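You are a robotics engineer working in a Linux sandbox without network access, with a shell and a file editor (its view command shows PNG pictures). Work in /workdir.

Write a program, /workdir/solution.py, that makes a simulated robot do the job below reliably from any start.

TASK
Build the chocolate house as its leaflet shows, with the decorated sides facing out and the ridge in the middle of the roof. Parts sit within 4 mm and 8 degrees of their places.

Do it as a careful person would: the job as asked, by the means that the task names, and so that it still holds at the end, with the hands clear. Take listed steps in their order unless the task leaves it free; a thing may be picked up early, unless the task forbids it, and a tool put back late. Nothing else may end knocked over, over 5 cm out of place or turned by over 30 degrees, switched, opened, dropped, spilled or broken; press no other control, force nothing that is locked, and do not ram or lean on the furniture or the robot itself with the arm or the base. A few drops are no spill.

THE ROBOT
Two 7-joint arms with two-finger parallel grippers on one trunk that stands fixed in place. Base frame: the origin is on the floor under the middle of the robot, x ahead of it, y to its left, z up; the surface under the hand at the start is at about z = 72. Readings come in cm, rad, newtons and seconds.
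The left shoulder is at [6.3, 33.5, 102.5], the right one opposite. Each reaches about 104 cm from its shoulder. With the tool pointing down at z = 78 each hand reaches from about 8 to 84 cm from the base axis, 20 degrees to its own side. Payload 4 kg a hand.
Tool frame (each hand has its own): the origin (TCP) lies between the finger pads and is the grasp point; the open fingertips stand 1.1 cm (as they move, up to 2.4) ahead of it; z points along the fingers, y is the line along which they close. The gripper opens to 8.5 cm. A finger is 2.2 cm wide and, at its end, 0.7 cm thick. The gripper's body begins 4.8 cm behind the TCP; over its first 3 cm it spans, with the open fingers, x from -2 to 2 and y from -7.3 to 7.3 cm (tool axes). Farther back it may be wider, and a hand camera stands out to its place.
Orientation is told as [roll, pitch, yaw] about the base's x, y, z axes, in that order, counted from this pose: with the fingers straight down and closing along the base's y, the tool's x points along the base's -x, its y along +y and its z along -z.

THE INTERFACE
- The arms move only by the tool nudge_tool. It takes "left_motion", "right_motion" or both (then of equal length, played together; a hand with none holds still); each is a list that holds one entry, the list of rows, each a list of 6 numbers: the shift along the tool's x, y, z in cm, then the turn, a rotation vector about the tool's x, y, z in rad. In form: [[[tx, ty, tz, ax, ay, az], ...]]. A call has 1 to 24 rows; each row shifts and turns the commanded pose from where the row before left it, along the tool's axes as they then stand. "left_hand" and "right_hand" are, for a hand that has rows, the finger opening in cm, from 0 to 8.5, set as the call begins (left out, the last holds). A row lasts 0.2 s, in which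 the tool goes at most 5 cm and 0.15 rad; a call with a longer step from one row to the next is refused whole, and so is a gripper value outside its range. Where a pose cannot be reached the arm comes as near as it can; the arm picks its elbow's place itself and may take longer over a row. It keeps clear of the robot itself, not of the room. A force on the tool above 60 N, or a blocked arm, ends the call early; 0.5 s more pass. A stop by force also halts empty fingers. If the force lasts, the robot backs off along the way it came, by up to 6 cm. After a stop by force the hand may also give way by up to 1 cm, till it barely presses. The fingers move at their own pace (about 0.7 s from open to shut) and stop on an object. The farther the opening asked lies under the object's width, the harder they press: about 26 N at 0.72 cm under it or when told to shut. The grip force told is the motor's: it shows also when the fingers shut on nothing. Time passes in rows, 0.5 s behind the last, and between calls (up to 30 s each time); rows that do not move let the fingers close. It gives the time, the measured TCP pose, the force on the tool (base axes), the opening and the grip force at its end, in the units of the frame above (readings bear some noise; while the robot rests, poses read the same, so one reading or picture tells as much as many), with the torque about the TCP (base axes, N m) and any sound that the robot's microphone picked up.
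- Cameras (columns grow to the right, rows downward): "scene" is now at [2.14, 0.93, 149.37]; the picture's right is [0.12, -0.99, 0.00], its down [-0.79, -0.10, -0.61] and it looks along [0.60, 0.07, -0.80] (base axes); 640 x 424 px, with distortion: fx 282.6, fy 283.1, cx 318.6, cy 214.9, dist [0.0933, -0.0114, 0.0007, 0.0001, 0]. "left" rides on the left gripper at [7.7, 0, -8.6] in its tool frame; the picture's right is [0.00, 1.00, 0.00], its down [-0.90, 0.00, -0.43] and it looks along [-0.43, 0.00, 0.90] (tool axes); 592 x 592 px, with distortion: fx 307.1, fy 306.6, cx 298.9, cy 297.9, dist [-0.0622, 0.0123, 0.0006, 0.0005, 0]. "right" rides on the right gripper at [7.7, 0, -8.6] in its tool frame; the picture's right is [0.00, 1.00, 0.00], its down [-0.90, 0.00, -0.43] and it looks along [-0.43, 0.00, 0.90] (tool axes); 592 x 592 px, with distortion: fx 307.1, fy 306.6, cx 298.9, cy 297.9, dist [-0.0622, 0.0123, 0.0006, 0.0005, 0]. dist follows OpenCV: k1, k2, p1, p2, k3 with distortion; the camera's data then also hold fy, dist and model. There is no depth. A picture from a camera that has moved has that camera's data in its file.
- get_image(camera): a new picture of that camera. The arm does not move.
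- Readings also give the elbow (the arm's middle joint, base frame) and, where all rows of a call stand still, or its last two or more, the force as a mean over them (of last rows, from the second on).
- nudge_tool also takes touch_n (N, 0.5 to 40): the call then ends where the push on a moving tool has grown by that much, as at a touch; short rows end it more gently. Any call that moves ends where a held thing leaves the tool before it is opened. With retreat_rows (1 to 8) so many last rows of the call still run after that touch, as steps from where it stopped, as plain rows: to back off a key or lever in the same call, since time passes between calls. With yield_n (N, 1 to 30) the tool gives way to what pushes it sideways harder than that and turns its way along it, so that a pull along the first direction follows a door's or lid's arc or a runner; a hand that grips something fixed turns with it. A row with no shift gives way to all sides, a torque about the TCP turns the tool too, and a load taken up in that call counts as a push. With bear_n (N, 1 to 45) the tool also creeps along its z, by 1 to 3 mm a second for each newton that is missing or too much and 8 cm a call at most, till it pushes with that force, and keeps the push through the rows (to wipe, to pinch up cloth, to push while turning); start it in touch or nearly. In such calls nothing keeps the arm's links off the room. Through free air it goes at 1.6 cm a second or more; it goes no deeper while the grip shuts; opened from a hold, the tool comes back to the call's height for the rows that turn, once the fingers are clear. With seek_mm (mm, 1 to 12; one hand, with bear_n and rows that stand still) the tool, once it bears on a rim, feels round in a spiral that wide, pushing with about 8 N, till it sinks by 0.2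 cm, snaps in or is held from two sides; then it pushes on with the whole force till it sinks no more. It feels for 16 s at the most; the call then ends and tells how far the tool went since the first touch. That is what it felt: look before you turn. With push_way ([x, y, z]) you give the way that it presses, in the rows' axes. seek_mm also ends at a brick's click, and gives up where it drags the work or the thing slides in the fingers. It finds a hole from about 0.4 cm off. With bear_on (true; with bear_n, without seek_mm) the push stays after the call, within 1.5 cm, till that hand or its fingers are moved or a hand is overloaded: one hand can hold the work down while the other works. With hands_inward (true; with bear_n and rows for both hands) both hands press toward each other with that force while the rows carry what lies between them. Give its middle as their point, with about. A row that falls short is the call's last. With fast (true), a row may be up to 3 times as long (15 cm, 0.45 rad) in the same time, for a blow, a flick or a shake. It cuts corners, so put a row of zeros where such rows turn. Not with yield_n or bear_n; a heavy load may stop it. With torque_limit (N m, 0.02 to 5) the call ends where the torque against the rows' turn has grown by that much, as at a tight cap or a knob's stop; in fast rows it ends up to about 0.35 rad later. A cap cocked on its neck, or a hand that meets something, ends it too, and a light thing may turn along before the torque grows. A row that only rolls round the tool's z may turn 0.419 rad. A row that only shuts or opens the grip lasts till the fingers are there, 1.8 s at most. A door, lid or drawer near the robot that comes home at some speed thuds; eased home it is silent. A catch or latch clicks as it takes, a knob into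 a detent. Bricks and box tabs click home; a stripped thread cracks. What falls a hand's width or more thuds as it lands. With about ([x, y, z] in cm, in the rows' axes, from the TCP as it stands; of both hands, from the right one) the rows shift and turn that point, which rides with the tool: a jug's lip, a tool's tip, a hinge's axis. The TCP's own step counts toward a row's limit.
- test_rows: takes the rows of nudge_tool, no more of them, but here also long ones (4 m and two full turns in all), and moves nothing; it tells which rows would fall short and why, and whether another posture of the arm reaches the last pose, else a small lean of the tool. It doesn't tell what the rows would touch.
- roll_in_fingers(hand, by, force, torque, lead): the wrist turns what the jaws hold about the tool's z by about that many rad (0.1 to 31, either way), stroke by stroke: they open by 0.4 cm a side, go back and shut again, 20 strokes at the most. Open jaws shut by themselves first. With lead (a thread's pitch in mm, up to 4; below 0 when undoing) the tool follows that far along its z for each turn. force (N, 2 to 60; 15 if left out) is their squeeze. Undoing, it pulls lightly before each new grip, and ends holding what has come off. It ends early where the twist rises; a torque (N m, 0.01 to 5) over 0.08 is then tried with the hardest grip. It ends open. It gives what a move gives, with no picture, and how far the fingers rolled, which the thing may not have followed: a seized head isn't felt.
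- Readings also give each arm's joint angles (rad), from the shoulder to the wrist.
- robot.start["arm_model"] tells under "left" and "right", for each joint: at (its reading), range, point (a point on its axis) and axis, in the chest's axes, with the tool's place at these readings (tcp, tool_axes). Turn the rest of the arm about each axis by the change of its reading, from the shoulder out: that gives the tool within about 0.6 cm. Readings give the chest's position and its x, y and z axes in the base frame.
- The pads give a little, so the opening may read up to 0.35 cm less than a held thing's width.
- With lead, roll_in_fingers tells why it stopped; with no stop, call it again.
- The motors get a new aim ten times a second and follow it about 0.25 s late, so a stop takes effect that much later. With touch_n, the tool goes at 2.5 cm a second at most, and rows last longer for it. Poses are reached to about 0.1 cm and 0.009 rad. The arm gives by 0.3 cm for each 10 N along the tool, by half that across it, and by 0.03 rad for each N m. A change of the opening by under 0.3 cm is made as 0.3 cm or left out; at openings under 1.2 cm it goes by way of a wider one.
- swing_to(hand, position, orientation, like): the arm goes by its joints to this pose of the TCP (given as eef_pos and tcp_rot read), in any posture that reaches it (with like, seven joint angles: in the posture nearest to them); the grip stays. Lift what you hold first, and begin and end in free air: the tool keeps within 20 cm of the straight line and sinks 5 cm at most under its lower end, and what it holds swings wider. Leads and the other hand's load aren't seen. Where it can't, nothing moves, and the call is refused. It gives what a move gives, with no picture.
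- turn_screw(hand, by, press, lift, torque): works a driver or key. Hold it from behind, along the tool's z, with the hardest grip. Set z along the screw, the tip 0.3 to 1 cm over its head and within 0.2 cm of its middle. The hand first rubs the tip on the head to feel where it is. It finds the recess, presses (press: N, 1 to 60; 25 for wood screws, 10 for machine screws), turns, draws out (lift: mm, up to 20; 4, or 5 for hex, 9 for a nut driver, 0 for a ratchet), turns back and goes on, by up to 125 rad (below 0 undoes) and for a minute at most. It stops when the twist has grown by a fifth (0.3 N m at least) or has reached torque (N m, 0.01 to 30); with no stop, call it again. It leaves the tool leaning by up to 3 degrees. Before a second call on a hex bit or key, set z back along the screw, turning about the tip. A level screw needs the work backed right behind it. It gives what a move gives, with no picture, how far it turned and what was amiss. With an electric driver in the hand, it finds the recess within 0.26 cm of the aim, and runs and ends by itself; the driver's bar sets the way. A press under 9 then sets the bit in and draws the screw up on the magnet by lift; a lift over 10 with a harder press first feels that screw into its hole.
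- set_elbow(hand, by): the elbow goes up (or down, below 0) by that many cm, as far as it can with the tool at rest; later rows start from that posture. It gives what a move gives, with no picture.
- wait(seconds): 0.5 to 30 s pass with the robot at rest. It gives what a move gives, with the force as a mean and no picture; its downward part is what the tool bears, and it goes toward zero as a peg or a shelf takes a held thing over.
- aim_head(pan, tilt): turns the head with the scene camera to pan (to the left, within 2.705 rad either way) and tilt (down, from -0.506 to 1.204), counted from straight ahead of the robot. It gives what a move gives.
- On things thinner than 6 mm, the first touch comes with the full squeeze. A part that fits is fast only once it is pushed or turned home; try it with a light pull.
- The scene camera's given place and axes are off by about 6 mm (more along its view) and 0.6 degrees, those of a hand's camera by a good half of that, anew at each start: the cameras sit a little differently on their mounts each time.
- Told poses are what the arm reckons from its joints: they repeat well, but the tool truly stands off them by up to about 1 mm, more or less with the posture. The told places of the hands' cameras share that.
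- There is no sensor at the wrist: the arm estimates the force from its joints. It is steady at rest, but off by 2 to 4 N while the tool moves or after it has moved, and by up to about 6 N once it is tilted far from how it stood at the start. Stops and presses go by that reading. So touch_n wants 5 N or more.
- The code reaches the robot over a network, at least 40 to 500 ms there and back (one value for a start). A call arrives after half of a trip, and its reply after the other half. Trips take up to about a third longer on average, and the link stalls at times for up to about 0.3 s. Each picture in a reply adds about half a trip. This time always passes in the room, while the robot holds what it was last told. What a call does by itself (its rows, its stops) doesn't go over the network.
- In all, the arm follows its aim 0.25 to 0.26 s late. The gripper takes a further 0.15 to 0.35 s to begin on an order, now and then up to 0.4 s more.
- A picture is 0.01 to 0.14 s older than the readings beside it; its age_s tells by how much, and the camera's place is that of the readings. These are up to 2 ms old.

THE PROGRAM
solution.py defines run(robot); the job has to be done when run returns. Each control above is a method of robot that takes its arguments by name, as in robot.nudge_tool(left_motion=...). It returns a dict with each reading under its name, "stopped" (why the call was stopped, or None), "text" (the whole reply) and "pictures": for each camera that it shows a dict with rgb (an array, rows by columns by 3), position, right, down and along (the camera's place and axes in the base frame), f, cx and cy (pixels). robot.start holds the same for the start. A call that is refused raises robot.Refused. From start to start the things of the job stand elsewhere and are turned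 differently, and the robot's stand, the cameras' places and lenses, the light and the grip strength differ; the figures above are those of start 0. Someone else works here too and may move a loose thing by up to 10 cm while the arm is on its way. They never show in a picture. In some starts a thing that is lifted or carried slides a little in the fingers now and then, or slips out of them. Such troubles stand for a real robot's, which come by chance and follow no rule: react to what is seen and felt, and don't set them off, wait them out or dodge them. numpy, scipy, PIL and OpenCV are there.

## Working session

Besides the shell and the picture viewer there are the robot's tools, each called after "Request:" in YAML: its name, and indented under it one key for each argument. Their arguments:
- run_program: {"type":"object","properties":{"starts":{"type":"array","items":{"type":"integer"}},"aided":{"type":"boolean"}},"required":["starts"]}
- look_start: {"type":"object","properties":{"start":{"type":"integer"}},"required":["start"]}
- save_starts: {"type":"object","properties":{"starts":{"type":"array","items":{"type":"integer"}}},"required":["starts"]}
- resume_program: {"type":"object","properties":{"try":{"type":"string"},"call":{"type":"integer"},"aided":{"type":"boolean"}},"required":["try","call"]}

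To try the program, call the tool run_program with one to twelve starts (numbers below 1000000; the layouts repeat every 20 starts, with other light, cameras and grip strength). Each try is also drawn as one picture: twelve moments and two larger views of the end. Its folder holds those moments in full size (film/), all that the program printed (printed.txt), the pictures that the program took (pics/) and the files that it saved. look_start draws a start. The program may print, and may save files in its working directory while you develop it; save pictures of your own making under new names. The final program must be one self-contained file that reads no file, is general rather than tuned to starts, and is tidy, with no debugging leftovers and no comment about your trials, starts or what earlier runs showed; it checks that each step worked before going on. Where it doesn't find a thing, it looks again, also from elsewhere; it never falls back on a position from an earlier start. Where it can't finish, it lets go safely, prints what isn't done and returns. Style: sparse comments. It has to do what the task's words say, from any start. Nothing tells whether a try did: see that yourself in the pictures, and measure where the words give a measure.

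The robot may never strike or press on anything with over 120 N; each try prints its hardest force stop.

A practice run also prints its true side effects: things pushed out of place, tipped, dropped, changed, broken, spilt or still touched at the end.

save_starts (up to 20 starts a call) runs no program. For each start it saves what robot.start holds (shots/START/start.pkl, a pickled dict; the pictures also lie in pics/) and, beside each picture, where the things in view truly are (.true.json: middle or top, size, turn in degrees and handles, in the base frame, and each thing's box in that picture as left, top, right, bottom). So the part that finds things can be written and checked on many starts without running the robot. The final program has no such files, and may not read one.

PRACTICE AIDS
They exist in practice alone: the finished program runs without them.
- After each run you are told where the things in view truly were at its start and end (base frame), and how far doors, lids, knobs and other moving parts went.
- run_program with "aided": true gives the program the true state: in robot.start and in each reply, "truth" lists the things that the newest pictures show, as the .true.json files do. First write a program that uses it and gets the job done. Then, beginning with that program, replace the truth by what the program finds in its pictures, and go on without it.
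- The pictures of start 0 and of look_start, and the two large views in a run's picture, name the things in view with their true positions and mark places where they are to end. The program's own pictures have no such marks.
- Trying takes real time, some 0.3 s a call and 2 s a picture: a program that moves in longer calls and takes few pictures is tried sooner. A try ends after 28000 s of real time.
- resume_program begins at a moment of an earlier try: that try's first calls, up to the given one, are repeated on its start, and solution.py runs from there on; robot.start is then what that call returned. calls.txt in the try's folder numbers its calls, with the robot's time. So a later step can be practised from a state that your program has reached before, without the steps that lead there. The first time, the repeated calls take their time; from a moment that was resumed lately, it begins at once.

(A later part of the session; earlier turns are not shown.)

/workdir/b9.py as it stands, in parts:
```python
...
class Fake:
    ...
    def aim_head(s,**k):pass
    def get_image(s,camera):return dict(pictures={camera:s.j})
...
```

View /workdir/v/a1.png

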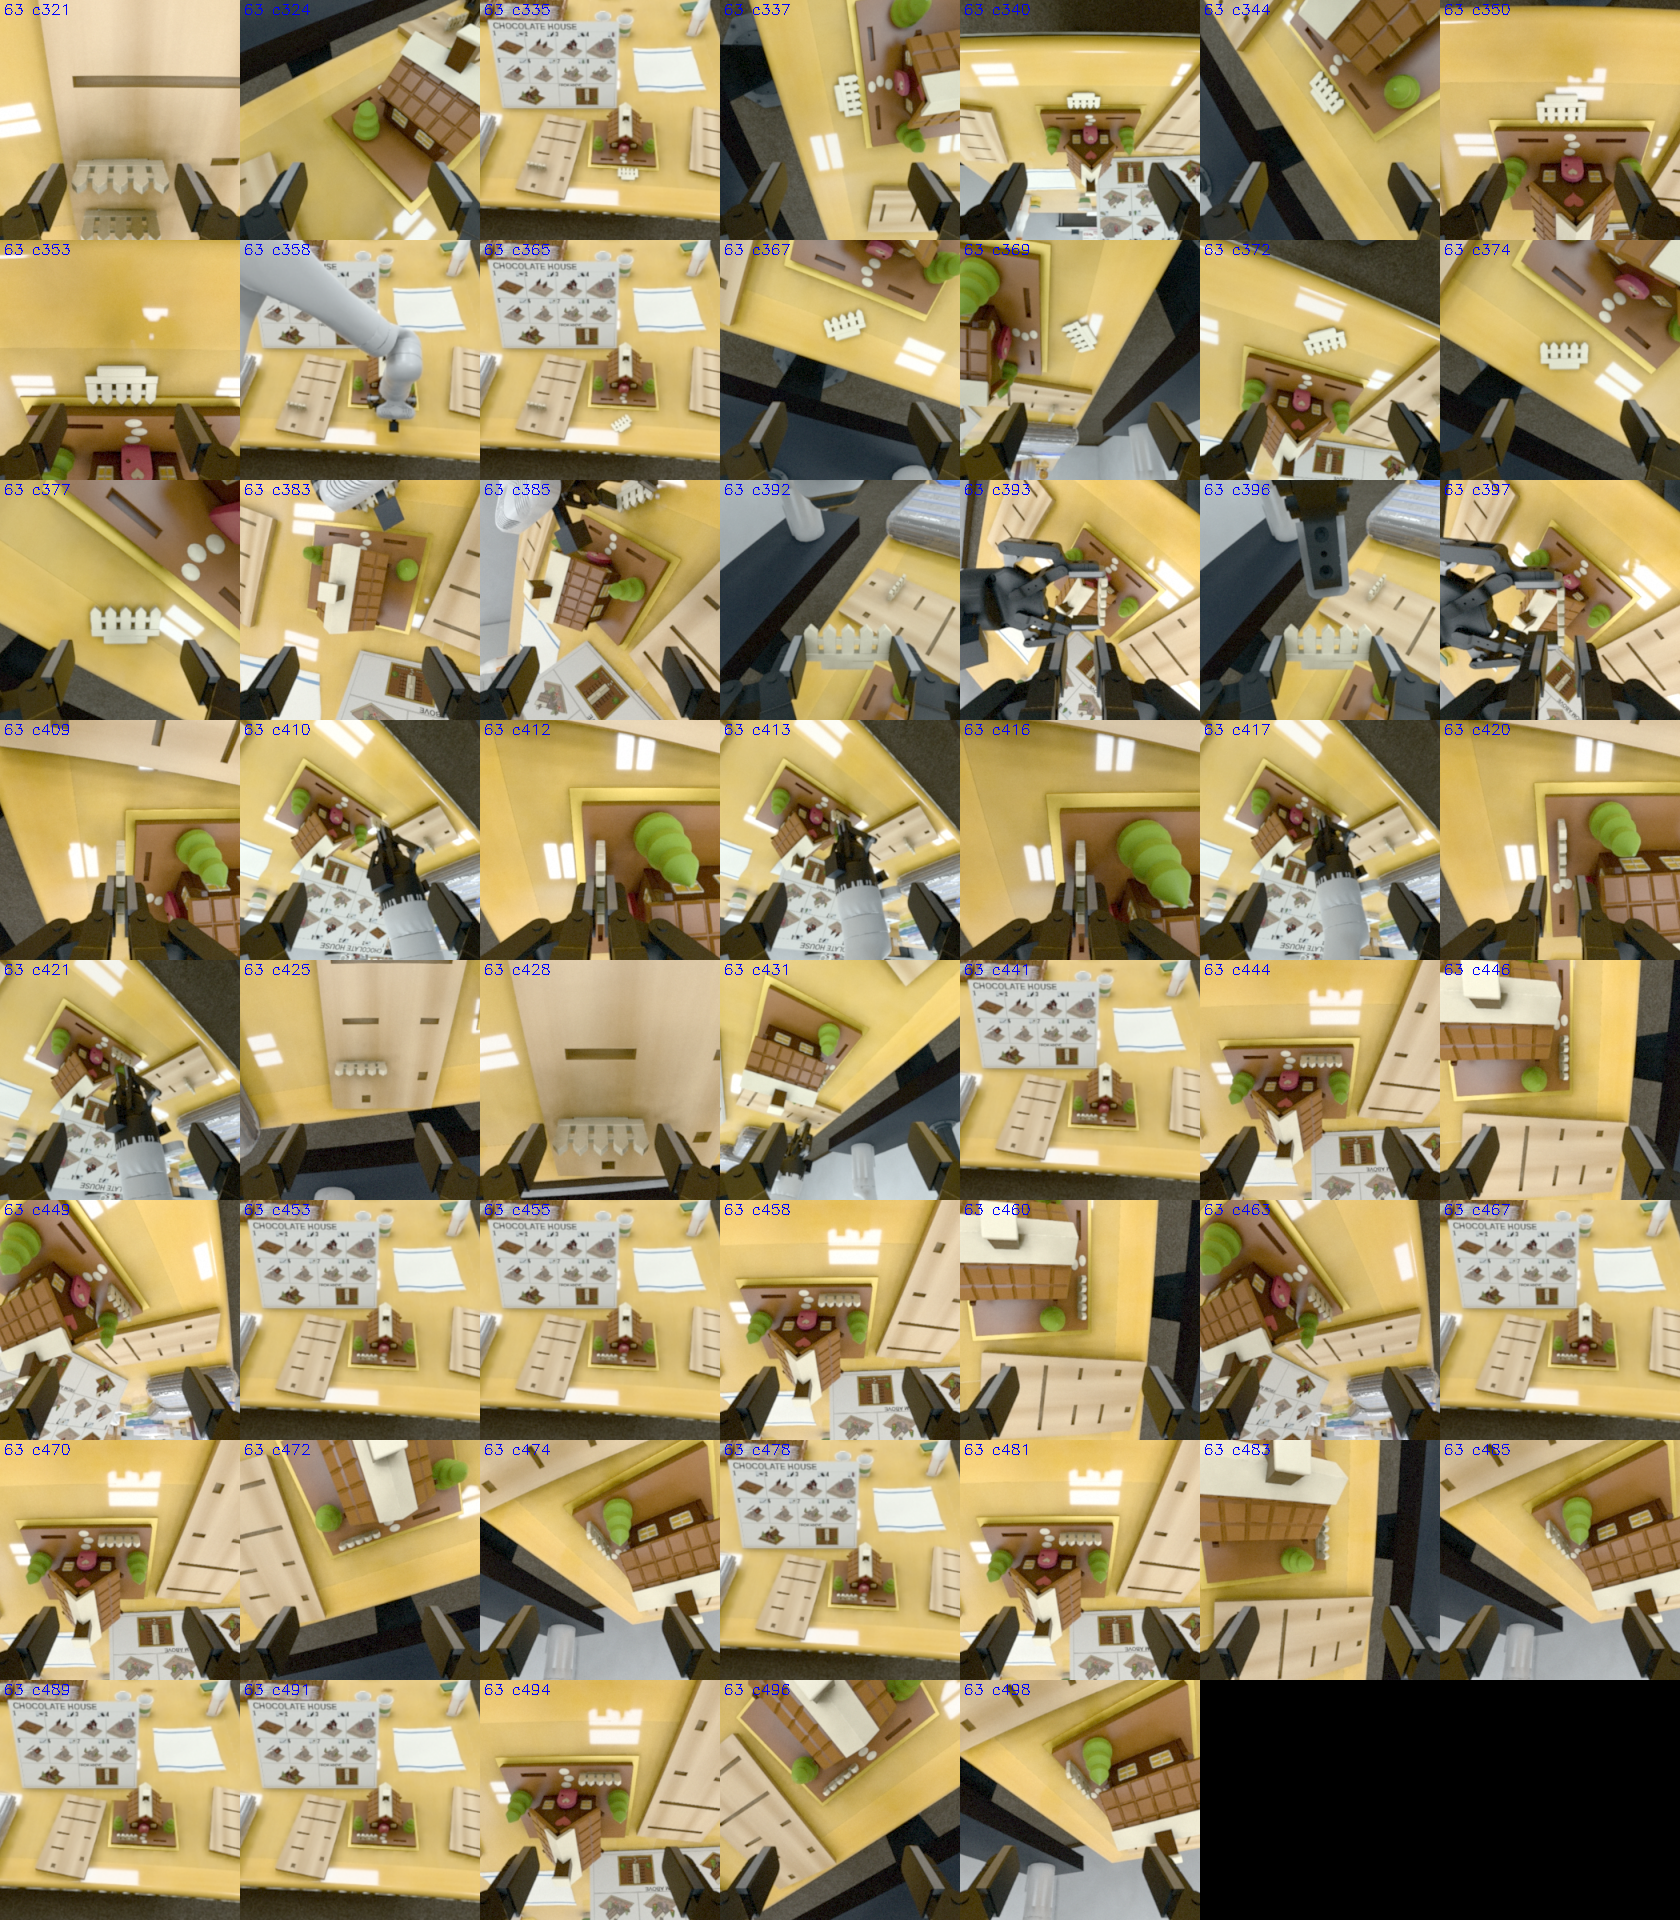

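View /workdir/runs/045_start1463/film.png

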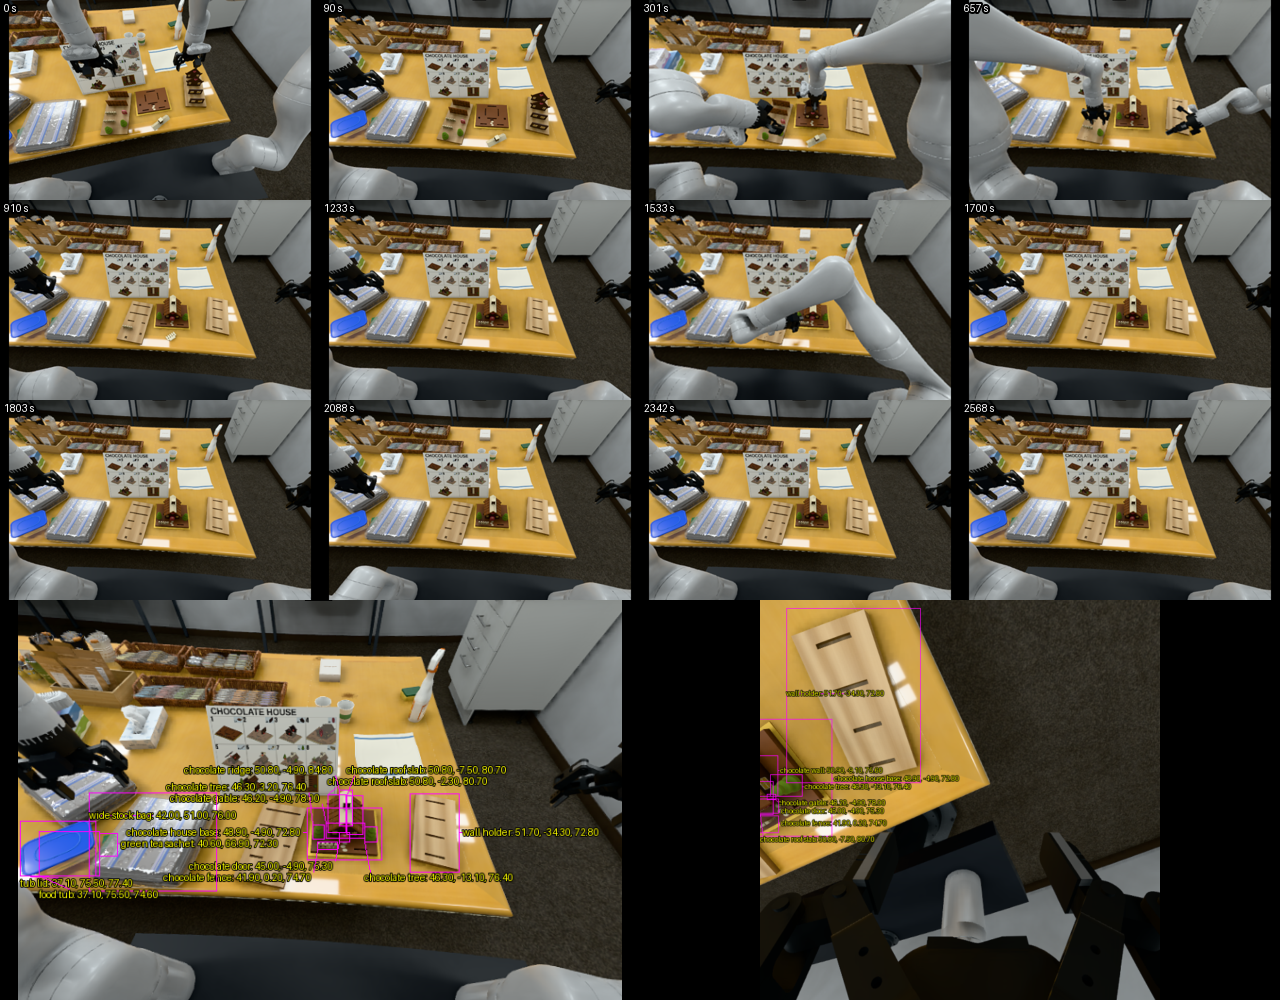

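View /workdir/v/a.png

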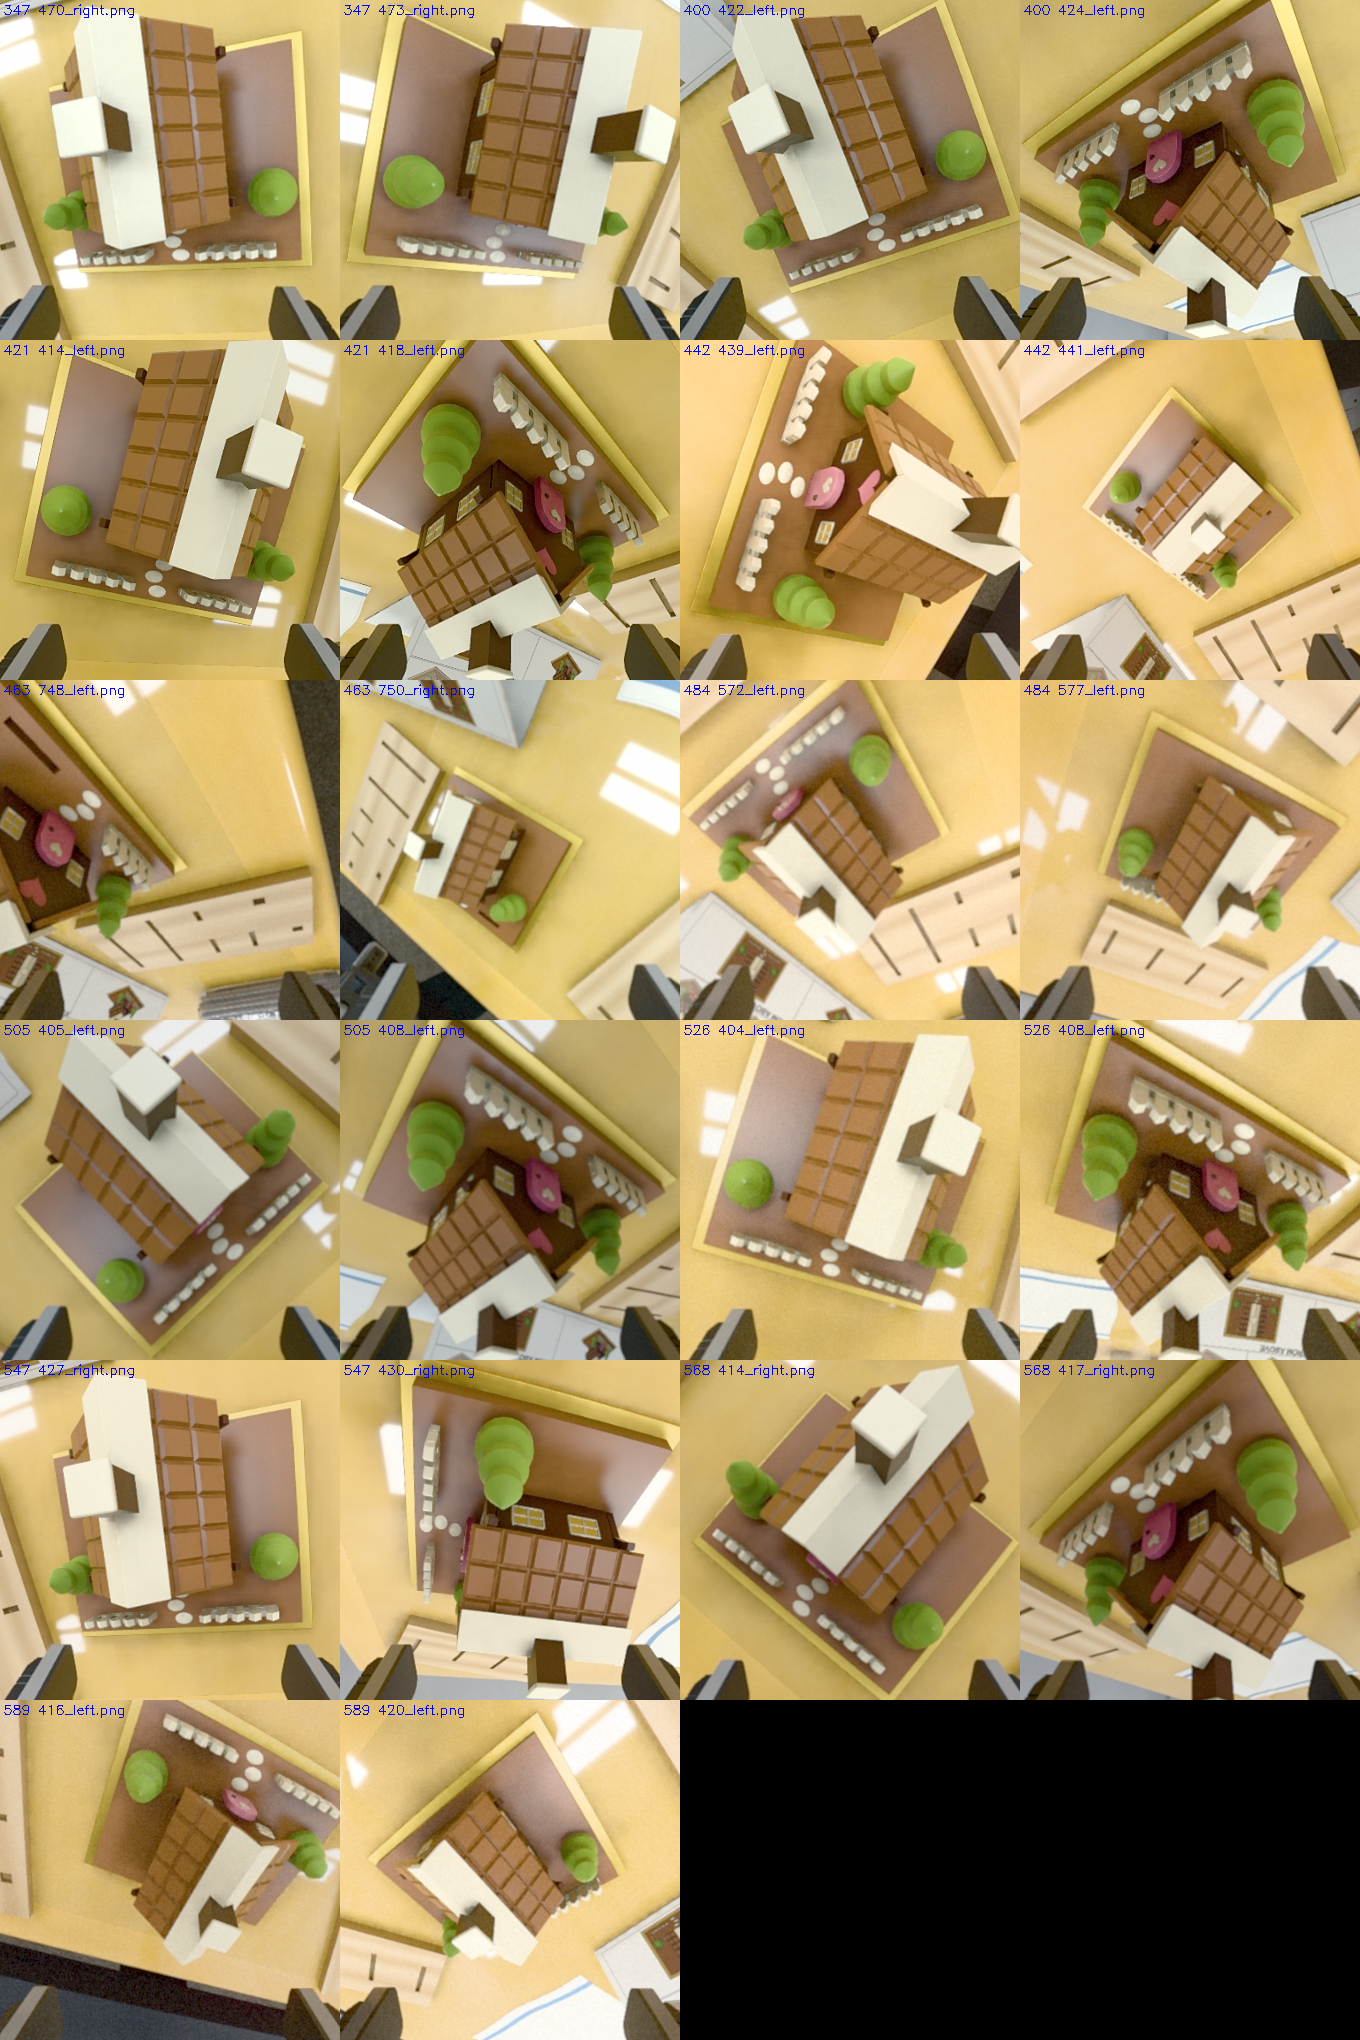

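```bash
cd /workdir; ls runs/045_start1463/pics | sed -n '1,2000p' | grep png | awk -F_ '$1>=455 && $1<=500' | tr '\n' ' '; ls runs/045_start1463/film; sed -n 280,390p src/e_build.py; cat x_res3.py | head -40
```

```text
461_left.png 462_right.png 464_left.png 465_right.png 468_left.png 469_right.png 472_left.png 473_right.png 477_left.png 480_left.png 483_right.png 494_scene.png 497_left.png 499_left.png 00_0s.png
01_90s.png
02_301s.png
03_657s.png
04_910s.png
05_1233s.png
06_1533s.png
07_1700s.png
08_1803s.png
09_2088s.png
10_2342s.png
11_2568s.png
        for roll in (-75, 0, 75):
            goal = T @ turn("z", roll)
            self.travel(arm, goal, arm.solve(goal)[0][0], 8.5)
            pictures.append(arm.picture())
            if len(pictures) == 1:
                self.locate(self.base, pictures, 6)
            self.measure(pictures[-1:], self.base, 0.6, 0.7)
            seen_from.append(inv(self.base.pose) @ pictures[-1].pose)
        spreads = np.r_[spread((0.4, 0.4, 0.6), 0.5), spread((2, 2, 0.06), (0.3, 0.3, 5))]
        level(self.base)

        def errors(x):
            mount, base = twist(x[:6] * spreads[:6]), self.base.pose @ twist(x[6:] * spreads[6:])
            return np.concatenate([x] + [untwist(inv(p.told @ mount) @ base @ S) / spread(0.04, 0.1)
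                                         for p, S in zip(pictures, seen_from)])

        result = least_squares(errors, np.zeros(12))
        if abs(result.fun).max() > 7:
            raise Trouble(f"the pictures of the {arm.side} hand disagree")
        arm.mount.local = twist(result.x[:6] * spreads[:6])
        self.base.local = self.base.local @ twist(result.x[6:] * spreads[6:])
        arm.calibrated = True
        self.park(arm)

    def calibrate_head(self):
        """Corrects the head camera's pose by the base, which the hands have measured, and the other things with it."""
        picture = self.overview()
        before = picture.pose
        if share(fit([picture], [self.base], self.room(), {self.head: spread(0.6, 0.7)}, [self.head])) < 0.6:
            self.head.local = np.eye(4)
        correction = picture.pose @ inv(before)
        for root in {t.root for t in self.room()} - {self.base}:
            root.local = correction @ root.local
            level(root)
        self.review(picture)
        self.outset = Colours(picture, self.room())

    def check_hold(self, arm, pictures):
        """Measures how the part lies in the fingers; returns whether it has slid. It can hang askew once the pads
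        hold only a plate's rim, or a narrower place than they took. The pads centre the ridge better than its ends show."""
        pads, name = arm.held.parent, arm.held.name
        was = pads.local

        def unsteady():
            if arm.grip.width > 1:
                return arm.width < arm.grip.width - 0.4
            P = apply(arm.load[1], arm.held.shape.points)
            return P[abs(P[:, 0]) < 1.1, 2].min(initial=9) > fingertip(arm.grip.width) - 1.1

        def attempt(askew):
            aside, tilt = (0.15, 3) if askew else {"ridge": (0, 0.05), "tree": (0.03, 0.7)}.get(name, (0.05, 0.05))
            close, *wide = (spread((by, aside, by), (tilt, degrees, 0.05 if name == "tree" else tilt))
                            for by, degrees in ((0.07, 0.8), (0.3, 2), (0.7, 7), (0.5, 25)))
            pads.local = was
            return refit(pictures, arm.held, pads, self.room(), close, wide), pads.local

        fits = [(0.35, was), attempt(unsteady())]
        if fits[1][0] < 0.55 and arm.grip.width < 1:
            agrees, local = attempt(True)
            fits.append((agrees * unsteady() - 0.1, local))
        pads.local = max(fits, key=first)[1]
        return not near(was, pads.local, 0.3, 3)


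# ---------------------------------------------------------------- building

def sits(part, pose, rest):
    """Whether the part at that pose is as near to rest as the task asks. A tree's spin doesn't show."""
    if pose is None:
        return False
    distance, degrees = apart(pose @ shift(*part.shape.centre), rest @ shift(*part.shape.centre))
    if part.name == "tree":
        degrees = np.degrees(norm(pose[:3, 2] - rest[:3, 2]))
    return distance < (0.28 if part.name == "ridge" else 0.4) and degrees < 6


class Builder(Surveyor):
    # Offsets (along, across) at which a part is offered to its slot.
    OFFERS = [(0, 0), (0, 0), (0.16, 0), (-0.16, 0), (0, 0.14), (0, -0.14), *product((0.16, -0.16), repeat=2), (0.3, 0), (-0.3, 0)]
    # A tree can spin unseen in the fingers by whole flats of its rim; these steps try each, the nearest first.
    SPINS = (18, -36, 54, -72, 36)

    def __init__(self, robot):
        super().__init__(robot)
        self.built, self.spins = {}, None

    def take(self, plan):
        arm, part, grip = plan.arm, plan.part, plan.grip
        giver = arm.other if plan.meeting else None

        def tool():
            return part.pose @ turn("x", plan.lean) @ grip.pose

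        def look(reach):
            pictures = [giver.picture(), arm.picture()] if giver else [arm.picture()]
            if giver:
                self.check_hold(giver, pictures)
            else:
                self.measure(pictures, part.root, reach)
            return pictures

        def close_in(poses):
            try:
                self.creep(arm, poses)
            except Trouble:
                part.lost |= not giver
                raise

        if giver:
            self.travel(giver, *plan.meeting)
        elif (part.middle - arm.other.pose[:3, 3])[1] * arm.outward < 12:

_i0 = Builder.__init__
def _init(s, robot):
    for h in ("left", "right"): robot.start["pictures"][h] = robot.r.get_image(camera=h)["pictures"][h]; _D["npic"] += 1
    _i0(s, robot)
    for t, (par, L, lost) in zip(s.things, STATE["things"]):
        t.lost = lost; s.seen.add(t); t.local = np.array(L)
        if par == "loose": t.set_down(np.array(L))
        elif isinstance(par, int): t.parent = s.things[par]
        elif par:
            a = s.arms[par[1]]; t.parent = Thing("pads", np.array(par[2]), a.hand); a.held = t
            a.grip = min(grips(t.name, True), key=lambda g: abs(g.pose - par[3]).sum())
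    s.built = {k: s.things[i] for k, i in STATE["built"]}; s.head.local = np.array(STATE["head"])
    for a, m in zip(s.arms, STATE["mounts"]): a.mount.local = np.array(m); a.calibrated = True
    class O:
        picture = s.arms[0].lens
        def strange(s, P): return P[:, 0].mean() < 32
    s.outset = O(); O.__call__ = lambda s: 0
Builder.__init__ = _init
STATE = {'things': [(None, [[-0.227718305, 0.973726035, 0.001407934, 47.434201034], [-0.973726877, -0.227717156, -0.000930368, 6.701670912], [-0.000585313, -0.001582805, 0.999998576, 73.654750254], [0.0, 0.0, 0.0, 1.0]], False), (None, [[0.082878591, 0.996559648, 8.5283e-05, 42.830207769], [-0.996538237, 0.082876248, 0.006562775, 33.31106704], [0.006533129, -0.000628901, 0.999978461, 73.558766329], [0.0, 0.0, 0.0, 1.0]], False), (0, [[0.0, -0.707106781, -0.707106781, 4.596446609], [1.0, 0.0, 0.0, 2.0], [0.0, -0.707106781, 0.707106781, 5.427817459], [0.0, 0.0, 0.0, 1.0]], False), (0, [[0.0, 0.707106781, 0.707106781, -4.596446609], [-1.0, 0.0, 0.0, 2.0], [0.0, -0.707106781, 0.707106781, 5.427817459], [0.0, 0.0, 0.0, 1.0]], False), (0, [[1.0, 0.0, 0.0, 0.0], [0.0, 1.0, 0.0, -3.85], [0.0, 0.0, 1.0, 0.0], [0.0, 0.0, 0.0, 1.0]], False), (1, [[1.0, 0.0, 0.0, -3.2], [0.0, 1.0, 0.0, -1.4], [0.0, 0.0, 1.0, 0.0], [0.0, 0.0, 0.0, 1.0]], False), (1, [[1.0, 0.0, 0.0, -3.2], [0.0, 1.0, 0.0, -6.6], [0.0, 0.0, 1.0, 0.0], [0.0, 0.0, 0.0, 1.0]], False), (0, [[1.0, 0.0, 0.0, -8.2], [0.0, 1.0, 0.0, -2.6], [0.0, 0.0, 1.0, 0.0], [0.0, 0.0, 0.0, 1.0]], False), (('pads', 0, [[1.0, 0.0, 0.0, 0.0], [0.0, 1.0, 0.0, 0.0], [0.0, 0.0, 1.0, 1.168662317], [0.0, 0.0, 0.0, 1.0]], [[-0.15110409, 0.987688341, 0.040488219, -0.087805275], [0.954033676, 0.156434465, -0.255632553, 0.554380685], [-0.258819045, 0.0, -0.965925826, 3.29476694], [0.0, 0.0, 0.0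, 1.0]]), [[-0.151081487, 0.953890966, -0.259357686, 0.252196076], [0.987688341, 0.156434465, 0.0, -0.0], [0.040572481, -0.256164562, -0.965781337, 2.243774212], [0.0, 0.0, 0.0, 1.0]], False), (None, [[0.044017107, 0.999029153, -0.001801279, 41.399032439], [-0.999021838, 0.044009014, -0.004309597, -18.868478797], [-0.004226141, 0.001989213, 0.999989091, 73.54874012], [0.0, 0.0, 0.0, 1.0]], False), (0, [[0.0, -1.0, 0.0, 4.2], [1.0, 0.0, 0.0, 2.0], [0.0, 0.0, 1.0, 0.0], [0.0, 0.0, 0.0, 1.0]], False), (0, [[0.0, 1.0, 0.0, -4.2], [-1.0, 0.0, 0.0, 2.0], [0.0, 0.0, 1.0, 0.0], [0.0, 0.0, 0.0, 1.0]], False), (0, [[-1.0, -0.0, 0.0, 0.0], [0.0, -1.0, 0.0, 6.7], [0.0, 0.0, 1.0, 0.0], [0.0, 0.0, 0.0, 1.0]], False), (0, [[1.0, 0.0, 0.0, 0.0], [0.0, 1.0, 0.0, -2.7], [0.0, 0.0, 1.0, 0.0], [0.0, 0.0, 0.0, 1.0]], False), (None, [[0.159409334, 0.987212573, 0.0, 72.979570616], [-0.987212573, 0.159409334, 0.0, 31.305016166], [0.0, 0.0, 1.0, 72.0], [0.0, 0.0, 0.0, 1.0]], False), (0, [[1.0, 0.0, 0.0, 0.0], [0.0, 1.0, 0.0, 2.0], [0.0, 0.0, 1.0, 8.948528137], [0.0, 0.0, 0.0, 1.0]], False)], 'built': [(1, 11), (0, 10), (2, 12), (3, 13), (4, 4), (6, 3), (5, 2), (7, 15), (9, 7)], 'head': [[0.999946235, -0.006110607, -0.008377745, 0.216777923], [0.006061129, 0.999964116, -0.005918632, -0.373967913], [0.00841361, 0.005867535, 0.99994739, 0.140326507], [0.0, 0.0, 0.0, 1.0]], 'mounts': [[[0.999995181, 0.00287521, -0.001170756, -0.030253648], [-0.002878222, 0.999992531, -0.00257949, 0.07852221], [0.001163331, 0.002582847, 0.999995988, 0.153531], [0.0, 0.0, 0.0, 1.0]], [[0.999998964, 0.000674233, 0.001271539, 0.088308719], [-0.000673923, 0.999999743, -0.00024359, -0.190071211], [-0.001271703, 0.000242733, 0.999999162, -0.045141859], [0.0, 0.0, 0.0, 1.0]]]}
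```

```bash
cd /workdir; cat src/c_arm.py; cat mk.sh; cat src/z_dev.py | head -120
```

```text
# ---------------------------------------------------------------- arms

def limb(a, b, radius):
    ball = unit(np.array([v for v in product((-1, 0, 1), repeat=3) if np.abs(v).sum() in (1, 3)], float)) * radius
    return Shape([(ROBOT, np.vstack([a + ball, b + ball]))], 2.0)


class Arm:
    EASY = np.array([0, 0.5, 0, 1.5, 0, 1.0, 0])
    PARKED = np.array([-0.45, 0.1, 0, 1.75, 0, 1.29, 0])

    def __init__(self, robot, side):
        self.robot, self.side, self.other = robot, side, None
        start, model = robot.start, robot.start["arm_model"][side]
        chest = frame(np.array(start["chest axes"]).T, start["chest position"])
        self.zero, self.limits = np.array(model["at"]), np.array(model["range"])
        self.points, self.axes = apply(chest, model["point"]), unit(np.array(model["axis"]) @ chest[:3, :3].T)
        self.screws = np.zeros((7, 4, 4))
        self.screws[:, :3, :3] = np.cross(np.eye(3), self.axes[:, None])
        self.screws[:, :3, 3] = np.cross(self.points, self.axes)
        self.tool = chest @ frame(Rot.from_matrix(np.array(model["tool_axes"]).T).as_matrix(), model["tcp"])
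        self.links = [Thing("limb", np.eye(4), shape=limb(self.points[k], self.points[k + 2], 6.8), berth=1.0)
                      for k in (1, 3)]
        self.outward, self.parked = np.sign(self.points[1, 1]), self.forward(self.PARKED[None])[0][0]
        self.hand = Thing("hand", np.eye(4), berth=2.0)
        self.mount = Thing("mount", np.eye(4))
        self.held = self.grip = None
        self.calibrated = False
        self.read(start)
        self.lens = Picture(start["pictures"][side])
        self.camera = inv(self.pose) @ self.lens.told

    @property
    def pose(self):
        return self.hand.local

    def read(self, reply):
        turned, position, self.width, joints = (reply[f"{self.side}_{key}"] for key in (
            "tcp_rot", "eef_pos", "width", "joint angles"))
        self.hand.local = frame(Rot.from_euler("xyz", turned).as_matrix() @ DOWN, position)
        self.hand.shape = gripper(round(float(np.clip(self.width, 0, 8.5)), 1))
        self.joints = np.array(joints)
        for link, M in zip(self.links, self.forward(self.joints[None])[1][0, [2, 4]]):
            link.local = M

    def forward(self, q):
        """The tool's pose at each set of joint angles, and how the links have moved."""
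        angle = (q - self.zero)[..., None, None]
        M = np.eye(4) + np.sin(angle) * self.screws + (1 - np.cos(angle)) * (self.screws @ self.screws)
        for j in range(1, 7):
            M[:, j] = M[:, j - 1] @ M[:, j]
        return M[:, 6] @ self.tool, M

    def solve(self, poses, like=None):
        """Joint angles for each pose, and how far they are from their limits (below 0: out of reach)."""
        poses = np.reshape(poses, (-1, 4, 4))
        q = np.zeros((len(poses), 7)) + (self.EASY if like is None else like)
        low, high = self.limits.T
        free = np.array([0] * 6 + [10.0 if like is None else 0])
        for k in range(40 if like is None else 20):
            T, M = self.forward(q)
            error = np.c_[(poses - T)[:, :3, 3] / 30,
                          Rot.from_matrix(poses[:, :3, :3] @ T[:, :3, :3].transpose(0, 2, 1)).as_rotvec()]
            moving = M @ self.screws @ undone(M)
            Jt = np.concatenate([(moving @ T[:, None, :, 3:])[..., :3, 0] / 30, moving[..., [2, 0, 1], [1, 2, 0]]], 2)
            J = Jt.transpose(0, 2, 1)
            ease = (np.array([0.1, 0.05, 0.5, 0.05, 0.1, 0.1, 0.02]) * (self.EASY - q)
                    + np.maximum(0, low + 0.5 - q) - np.maximum(0, q - high + 0.5)) * (like is None and 3 < k < 32)
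            step = ease + (Jt @ np.linalg.solve(J @ Jt + 2e-3 * np.eye(6), error[..., None] - J @ ease[..., None]))[..., 0]
            if like is not None and abs(error).max() < 1e-4:
                break
            q = np.clip(q + step * np.minimum(1, 0.5 / (abs(step).max(1, keepdims=True) + 1e-9)), low - free, high + free)
            q[:, 6] = (q[:, 6] + np.pi) % (2 * np.pi) - np.pi
        margin = np.minimum(q - low - (0, 0, 0, 0.2, 0, 0, 0), high - q)
        return q, np.where(norm(error, axis=1) < 0.004, margin.min(1), -1.0)

    def bodies(self, poses, q, opening=None, load=None):
        """The arm's shapes with their poses; load is a carried shape with its pose in the tool's frame."""
        poses, M = np.reshape(poses, (-1, 4, 4)), self.forward(np.reshape(q, (-1, 7)))[1]
        bodies = [(self.hand.shape if opening is None else gripper(opening), poses)]
        if load:
            bodies.append((load[0], poses @ load[1]))
        return bodies + [(self.links[0].shape, M[:, 2]), (self.links[1].shape, M[:, 4])]

    @property
    def load(self):
        return self.held and (self.held.shape, inv(self.pose) @ self.held.pose)

    def call(self, control, **arguments):
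        """Returns whether the motion ran to its end. Fingers that begin to close on a held part may come to rest first."""
        reply = getattr(self.robot, control)(**arguments)
        stopped = reply["stopped"]
        if self.held and reply[f"{self.side}_width"] < self.width - 0.2:
            reply = self.robot.wait(seconds=1)
        for arm in (self, self.other):
            arm.read(reply)
        for arm in (self, self.other):
            if arm.held and arm.width < EMPTY:
                part = arm.let_go()
                part.lost = True
                raise Trouble(f"the {part.name} slipped out of the fingers")
        return not stopped

    def move(self, poses, step=4.0, opening=None, **options):
        """Leads the tool through the poses in rows of at most step cm; returns whether it got there."""
        rows, at = [], self.pose
        for T in np.reshape(poses, (-1, 4, 4)):
            v = untwist(inv(at) @ T)
            count = int(max(norm(v[:3]) / step, norm(v[3:]) / min(0.14, 0.06 * step))) + 1
            rows += [np.r_[Rot.from_rotvec(-v[3:] * k / count).apply(v[:3]), v[3:]] / count for k in range(count)]
            at = T
        if opening is not None:
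            options[f"{self.side}_hand"] = opening
        return all(self.call("nudge_tool", **{f"{self.side}_motion": [np.array(rows[k:k + 24]).tolist()]}, **options)
                   for k in range(0, len(rows), 24))

    def swing(self, T, q):
        try:
            return self.call("swing_to", hand=self.side, position=T[:3, 3].tolist(), like=q.tolist(),
                             orientation=Rot.from_matrix(T[:3, :3] @ DOWN).as_euler("xyz").tolist())
        except self.robot.Refused:
            return False

    def set_fingers(self, opening):
        self.call("nudge_tool", **{f"{self.side}_motion": [[[0.0] * 6] * 4], f"{self.side}_hand": opening})

    def shut(self):
        """Shuts the fingers. What they take may come out of the other hand's grip; that is no slip."""
        held, self.other.held = self.other.held, None
        self.set_fingers(0.0)
        self.other.held = held

    def let_go(self):
        part, self.held = self.held, None
        part.set_down(part.pose)
        return part

    def both(self):
        return [(t.shape, t.pose) for arm in (self, self.other) for t in (arm.hand, *arm.links)]

    def picture(self):
        return Picture(self.robot.get_image(camera=self.side)["pictures"][self.side], self.mount, self.both())
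#!/bin/bash
cd /workdir
if [ "$1" = final ]; then cat src/[a-g]*.py > solution.py; else cat src/[a-g]*.py src/z_dev.py > solution.py; fi
python3 -m py_compile solution.py && wc -l solution.py

# ---- DEV
import pickle as _pk, time as _tm, traceback as _tb, io as _io
np.set_printoptions(precision=2, suppress=True, linewidth=200)
_D = dict(npic=0, nfit=0, ncall=0, t=0, truth=None, b=None)
_log = open("log.txt", "w")
def LOG(*a):
    print("[%d %.0fs]" % (_D["ncall"], _D["t"]), *a, file=_log, flush=True)
_CL = ("Shape", "Thing", "Picture", "Arm", "Builder", "Grip", "Seat", "Plan")
def _plain(o, memo):
    if id(o) in memo: return memo[id(o)]
    if isinstance(o, Shape):
        for n, s in SHAPES.items():
            if s is o: return ("@shape", n)
        if hasattr(o, "key"): return ("@gripper", o.key)
    if isinstance(o, (_Robot, Colours)): return None
    if type(o).__name__ in _CL:
        r = memo[id(o)] = {"@": type(o).__name__}
        for k, v in o.__dict__.items():
            r[k] = ("@rgb", o.idx) if k == "rgb" else None if k.startswith("_") else _plain(v, memo)
        return r
    if isinstance(o, dict): return {"@dict": [(_plain(k, memo), _plain(v, memo)) for k, v in o.items()]}
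    if isinstance(o, set): return {"@set": [_plain(v, memo) for v in o]}
    if isinstance(o, (list, tuple)): return [_plain(v, memo) for v in o]
    return None if callable(o) else o
_snaps = open("snaps.pkl", "wb")
def SNAP(tag, **k):
    _D["nfit"] += 1
    _pk.dump((_D["nfit"], tag, _plain(dict(k, call=_D["ncall"]), {})), _snaps); _snaps.flush()
    return _D["nfit"]
_g0 = gripper
def gripper(o):
    s = _g0(o); s.key = o; return s
_pi = Picture.__init__
def _pinit(self, data, *a):
    _pi(self, data, *a); self.idx = _D["npic"]
Picture.__init__ = _pinit
_rng = np.random.default_rng(); _dropped = set(); _said = []
NDROP = 0
_w = np.array([.7, .7, 1, 1, 1.5, 1.3, 1.3, 1, 1.2, 1.2, 1, 1]); DROP_AT = set(_rng.choice(12, NDROP, False, _w / _w.sum()))
MODES = ["hover", "hover", "early"]; MISPLACE = [0.9] * int(NDROP and _rng.random() < .4)
def _maybe_drop(s, n, k):
    b = _D["b"]; arm = next((a for a in b.arms if a.held and a.side + "_motion" in k), None) if n == "nudge_tool" else None
    if not arm or len(b.built) not in DROP_AT: return None
    key = arm.side + "_motion"; rows = k[key][0]; mode = _D.setdefault(("mode", len(b.built)), _rng.choice(MODES))
    if mode == "travel" and (not _D.get("trav") or len(rows) < 6 or "touch_n" in k): return None
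    if mode == "hover" and (k.get("touch_n") != 9 or len(rows) < 4): return None
    if mode == "early" and len(rows) < 3: return None
    DROP_AT.discard(len(b.built)); i = int(_rng.integers(1, len(rows)))
    s.r.nudge_tool(**{key: [rows[:i]]}); s.r.nudge_tool(**{key: [rows[i:i + 1 + 2 * (mode == "travel")]], arm.side + "_hand": min(8.5, arm.width + 1.4)})
    if mode != "travel":
        s.r.nudge_tool(**{key: [[list(arm.pose[2, :3] * 1.5) + [0, 0, 0]] * 3]}); _D["ncall"] += 1
    o = s.r.nudge_tool(**{key: [[[0] * 6] * 4], arm.side + "_hand": 0}); _D["ncall"] += 2
    o["stopped"] = "DEV DROP"; _D["forced"] = 1; print("[%d] DROP" % _D["ncall"], mode, arm.held.name, end="; ")
    return o
def _misplace(s, p):
    if p.part.name == "ridge" and MISPLACE: p.seat.local = p.seat.local @ shift(y=MISPLACE.pop()); print("MISPLACE", end="; ")
class _Robot:
    def __init__(s, r): s.r = r; s.start = r.start; s.Refused = r.Refused
    def __getattr__(s, n):
        def f(**k):
            try: o = _maybe_drop(s, n, k) or getattr(s.r, n)(**k)
            except s.Refused as e:
                LOG("  REFUSED", n, e); raise
            _D["ncall"] += 1; _D["t"] = o.get("time", _D["t"])
            if n == "get_image":
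                _D["npic"] += 1
                if "truth" in o: _D["truth"] = o["truth"]; SNAP("truth", idx=_D["npic"], truth=repr(o["truth"]))
            else:
                for arm in _D["b"].arms:
                    h = arm.side
                    if h + "_motion" in k or k.get("hand") == h:
                        e = ""
                        if h + "_motion" in k:
                            T = arm.pose
                            for r in k[h + "_motion"][0]: T = T @ twist(r)
                            R = Rot.from_euler("xyz", o[h + "_tcp_rot"]).as_matrix() @ DOWN
                            e = "d %s err %s %.1f" % (T[:3, 3] - arm.pose[:3, 3], o[h + "_eef_pos"] - T[:3, 3], apart(T, frame(R))[1])
                        snd = [l for l in o.get("text", "").split("\n") if "sound" in l or "heard" in l]
                        LOG("   ", n[:5], h[0], len(k[h + "_motion"][0]) if h + "_motion" in k else "", np.array(o[h + "_eef_pos"]), e, "q", np.array(o[h + "_joint angles"]), "w", o[h + "_width"], "F", o[h + "_ft_force"], (o["stopped"] or "")[:110], *snd)
            return o
        return f
def _say(a, b):
    if _said[-1:] == [b]: print('.', end='')
    elif 'slipped' in b and _D.pop('forced', 0): pass
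    else: print(a, b)
    _said.append(b)
def _wrap(cls, name, pre=None, post=None):
    f = getattr(cls, name) if cls else globals().get(name)
    def g(*a, **k):
        c = pre(*a, **k) if pre else None
        t = _tm.time()
        try: r = f(*a, **k)
        except (Trouble, Stuck) as e:
            if not getattr(e, "seen", 0): e.seen = 1; LOG("TROUBLE in", name, e); _say("[%d] %s:" % (_D["ncall"], name), str(e))
            raise
        if post: post(c, r, _tm.time() - t, *a, **k)
        return r
    setattr(cls, name, g) if cls else globals().__setitem__(name, g)
def _v(T):
    v = untwist(T); return "%s %s" % (v[:3], np.degrees(v[3:]).round(1))
def _truth(t):
    c = [x for x in _D["truth"] or [] if x["name"].endswith(t.name)]
    if not c: return ""
    x = min(c, key=lambda x: norm(x["centre"] - t.middle))
    return "TRUE off %s yaw %s/%.0f tilt %s/%.0f" % (t.middle - x["centre"], x["yaw"], np.degrees(np.arctan2(t.pose[1, 0], t.pose[0, 0])), x["tilt"], np.degrees(np.arccos(min(1, t.pose[2, 2]))))
def _fit_pre(pictures, things, scene, free, search=None, reaches=(5, 3, 2, 2)):
    return SNAP("fit", pictures=pictures, things=things, scene=scene, free=free, search=search, reaches=reaches), {n: n.local for n in free}
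def _fit_post(c, r, dt, pictures, things, scene, free, *a, **k):
    LOG(" fit#%d" % c[0], [p.idx for p in pictures], "%.2f" % share(r), " ".join("%s %d/%d" % (t.name[-5:], *r[t]) for t in things if r[t][1])[:80], "|", "; ".join(n.name[-6:] + " " + _v(inv(c[1][n]) @ n.local) for n in free))
_wrap(None, "fit", _fit_pre, _fit_post)
_wrap(Builder, "__init__", lambda s, r: _D.update(b=s))
_wrap(Builder, "take", lambda s, p, *a: LOG("TAKE#%d" % SNAP("take", b=s, plan=p), p.part.name, p.arm.side, "cost %.1f" % p.cost, "lean", p.lean, "meet" * bool(p.meeting), "at", p.part.pose[:3, 3], "grip", p.grip.pose[:3, 3], p.grip.pose[:3, 2], p.grip.pose[:3, 1], "q", p.pick_q, "->", p.put_q))
_wrap(Builder, "put", lambda s, p, *a: LOG("PUT#%d" % SNAP("put", b=s, plan=p), p.part.name, p.seat.board.name, p.seat.local[:3, 3], "q", p.put_q, "FACE %.2f" % abs(unit(apply(p.arm.other.pose, p.arm.other.camera[:3, 3]) - p.seat.hover[:3, 3]) @ (p.seat.hover @ inv(p.arm.load[1]))[:3, 1])), lambda c, r, dt, s, p: LOG("DONE", p.part.name, _truth(p.part)))
_wrap(Builder, "put", _misplace)
TILT = 0
def _tilt(s, p):
    part, arm, g = p.part, p.arm, p.grip
    if part.root.name not in STOCK or g.width > 1 or getattr(part, "_t", 0): return
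    part._t = 1
```

```bash
cd /workdir; cat src/[a-g]*.py > solution.py; cat >> solution.py <<'EOF'

def run(robot):
    def show(tag, o):
        print(tag, [(t["name"], t["centre"], t["tilt"]) for t in o.get("truth", []) if "fence" in t["name"]])
    for h in ("left", "right"): robot.start["pictures"][h] = robot.get_image(camera=h)["pictures"][h]
    print(robot.start["text"][:900])
    show("left", robot.get_image(camera="left")); show("right", robot.get_image(camera="right"))
    for pan, tilt in ((0.05, .92), (0, 1.2), (0.8, 1.2), (-.8, 1.2)):
        robot.aim_head(pan=pan, tilt=tilt); show((pan, tilt), robot.get_image(camera="scene"))
EOF
python3 - <<'EOF'
import cv2,numpy as np
d='/workdir/runs/045_start1463/pics/'
a=cv2.imread(d+'494_scene.png');cv2.imwrite('/workdir/v/a.png',cv2.resize(a,None,fx=2.5,fy=2.5,interpolation=cv2.INTER_CUBIC))
EOF
```

```text
(no output)
```

Request:
resume_program:
  try: "045_start1463"
  call: 433
  aided: true

```text
start 1463: the program ran to its end; ended at 1150 s after 12 calls; force stops 0; side effects: house fence is still touched; picture: runs/046_start1463/film.png
truly, at the start (base frame, cm): chocolate house base middle [48.9, -4.9, 72.8], turned -90.0 degrees; chocolate gable middle [62.0, -36.4, 78.0], turned -102.0 degrees; chocolate gable middle [55.1, -35.0, 78.0], turned -102.0 degrees; chocolate wall middle [48.3, -33.5, 75.6], turned -102.0 degrees; chocolate wall middle [41.4, -32.1, 75.6], turned -102.0 degrees; chocolate door middle [41.8, 12.9, 75.3], turned -99.0 degrees; chocolate tree middle [34.7, 13.6, 76.4], turned -99.0 degrees; chocolate tree middle [32.2, 21.7, 76.4], turned -99.0 degrees; chocolate fence middle [43.0, 20.8, 74.7], turned -99.0 degrees; chocolate fence middle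 [37.8, 21.6, 74.7], turned -99.0 degrees; chocolate roof slab middle [55.0, 15.8, 76.2], turned -99.0 degrees; chocolate roof slab middle [48.6, 16.7, 76.2], turned -99.0 degrees; chocolate ridge middle [32.8, -7.6, 74.2], turned -151.0 degrees; wall holder middle [51.7, -34.3, 72.8], turned -102.0 degrees; roof holder middle [43.9, 17.4, 72.8], turned -99.0 degrees; chocolate house leaflet middle [72.3, 19.1, 85.3], turned -87.0 degrees
truly, at the end (base frame, cm): chocolate house base middle [48.9, -4.9, 72.8], turned -90.0 degrees; chocolate gable middle [46.2, -4.9, 78.0], turned -90.0 degrees; chocolate gable middle [55.6, -4.9, 78.0], turned 90.0 degrees; chocolate wall middle [50.9, -9.1, 75.6], turned 0.0 degrees; chocolate door middle [45.0, -4.9, 75.3], turned -90.0 degrees; chocolate tree middle [46.3, -13.1, 76.4], turned -179.0 degrees; chocolate tree middle [46.2, 3.2, 76.4], turned 0.0 degrees; chocolate fence middle [36.2, -6.4, 72.3], turned 122.0 degrees; chocolate fence middle [37.3, -10.0, 89.6], turned 89.0 degrees; chocolate roof slab middle [50.8, -2.3, 80.7], turned -180.0 degrees; chocolate roof slab middle [50.8, -7.5, 80.7], turned 0.0 degrees; chocolate ridge middle [50.8, -4.9, 84.8], turned -90.0 degrees; wall holder middle [51.7, -34.3, 72.8], turned -102.0 degrees; roof holder middle [43.9, 17.8, 72.8], turned -100.0 degrees
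time: 1139.4
left_eef_pos: [37.5, -10.07, 92.34]
left_tcp_rot: [-0.003, -0.141, 0.0]
left_ft_force: [-0.5, 2.7, -0.8]
left_ft_torque: [-0.51, -0.08, -0.07]
left_width: 6.03
left_grip_force: 34.8
left_joint angles: [0.756, 0.621, -0.417, 1.466, 0.417, 1.063, 1.852]
left_elbow: [24.12, 16.78, 136.8]
right_eef_pos: [48.17, -20.87, 97.11]
right_tcp_rot: [-0.012, -0.515, 2.105]
right_ft_force: [1.6, -1.6, -1.7]
right_ft_torque: [0.19, 0.15, 0.19]
right_width: 8.52
right_grip_force: 0.0
right_joint angles: [-0.312, 0.593, -0.469, 1.494, -0.222, 1.321, -1.073]
right_elbow: [28.01, -40.79, 137.5]
left joints allow a turn about the tool's z of: [1.571, -5.934]
chest position: [0.01, 0.01, 102.47]
chest axes: [[1.0, 0.0, 0.0], [0.0, 1.0, 0.0], [0.0, 0.0, 1.0]]
head pan, tilt: [0.049, 0.92]
left [('chocolate fence', [36.2, -6.4, 72.3], 90), ('chocolate fence', [37.3, -10.0, 89.6], 1)]
right [('chocolate fence', [36.2, -6.4, 72.3], 90), ('chocolate fence', [37.3, -10.0, 89.6], 1)]
(0.05, 0.92) [('chocolate fence', [36.2, -6.4, 72.3], 90), ('chocolate fence', [37.3, -10.0, 89.6], 1)]
(0, 1.2) [('chocolate fence', [36.2, -6.4, 72.3], 90), ('chocolate fence', [37.3, -10.0, 89.6], 1)]
(0.8, 1.2) [('chocolate fence', [36.2, -6.4, 72.3], 90), ('chocolate fence', [37.3, -10.0, 89.6], 1)]
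(-0.8, 1.2) [('chocolate fence', [36.2, -6.4, 72.3], 90), ('chocolate fence', [37.3, -10.0, 89.6], 1)]
```

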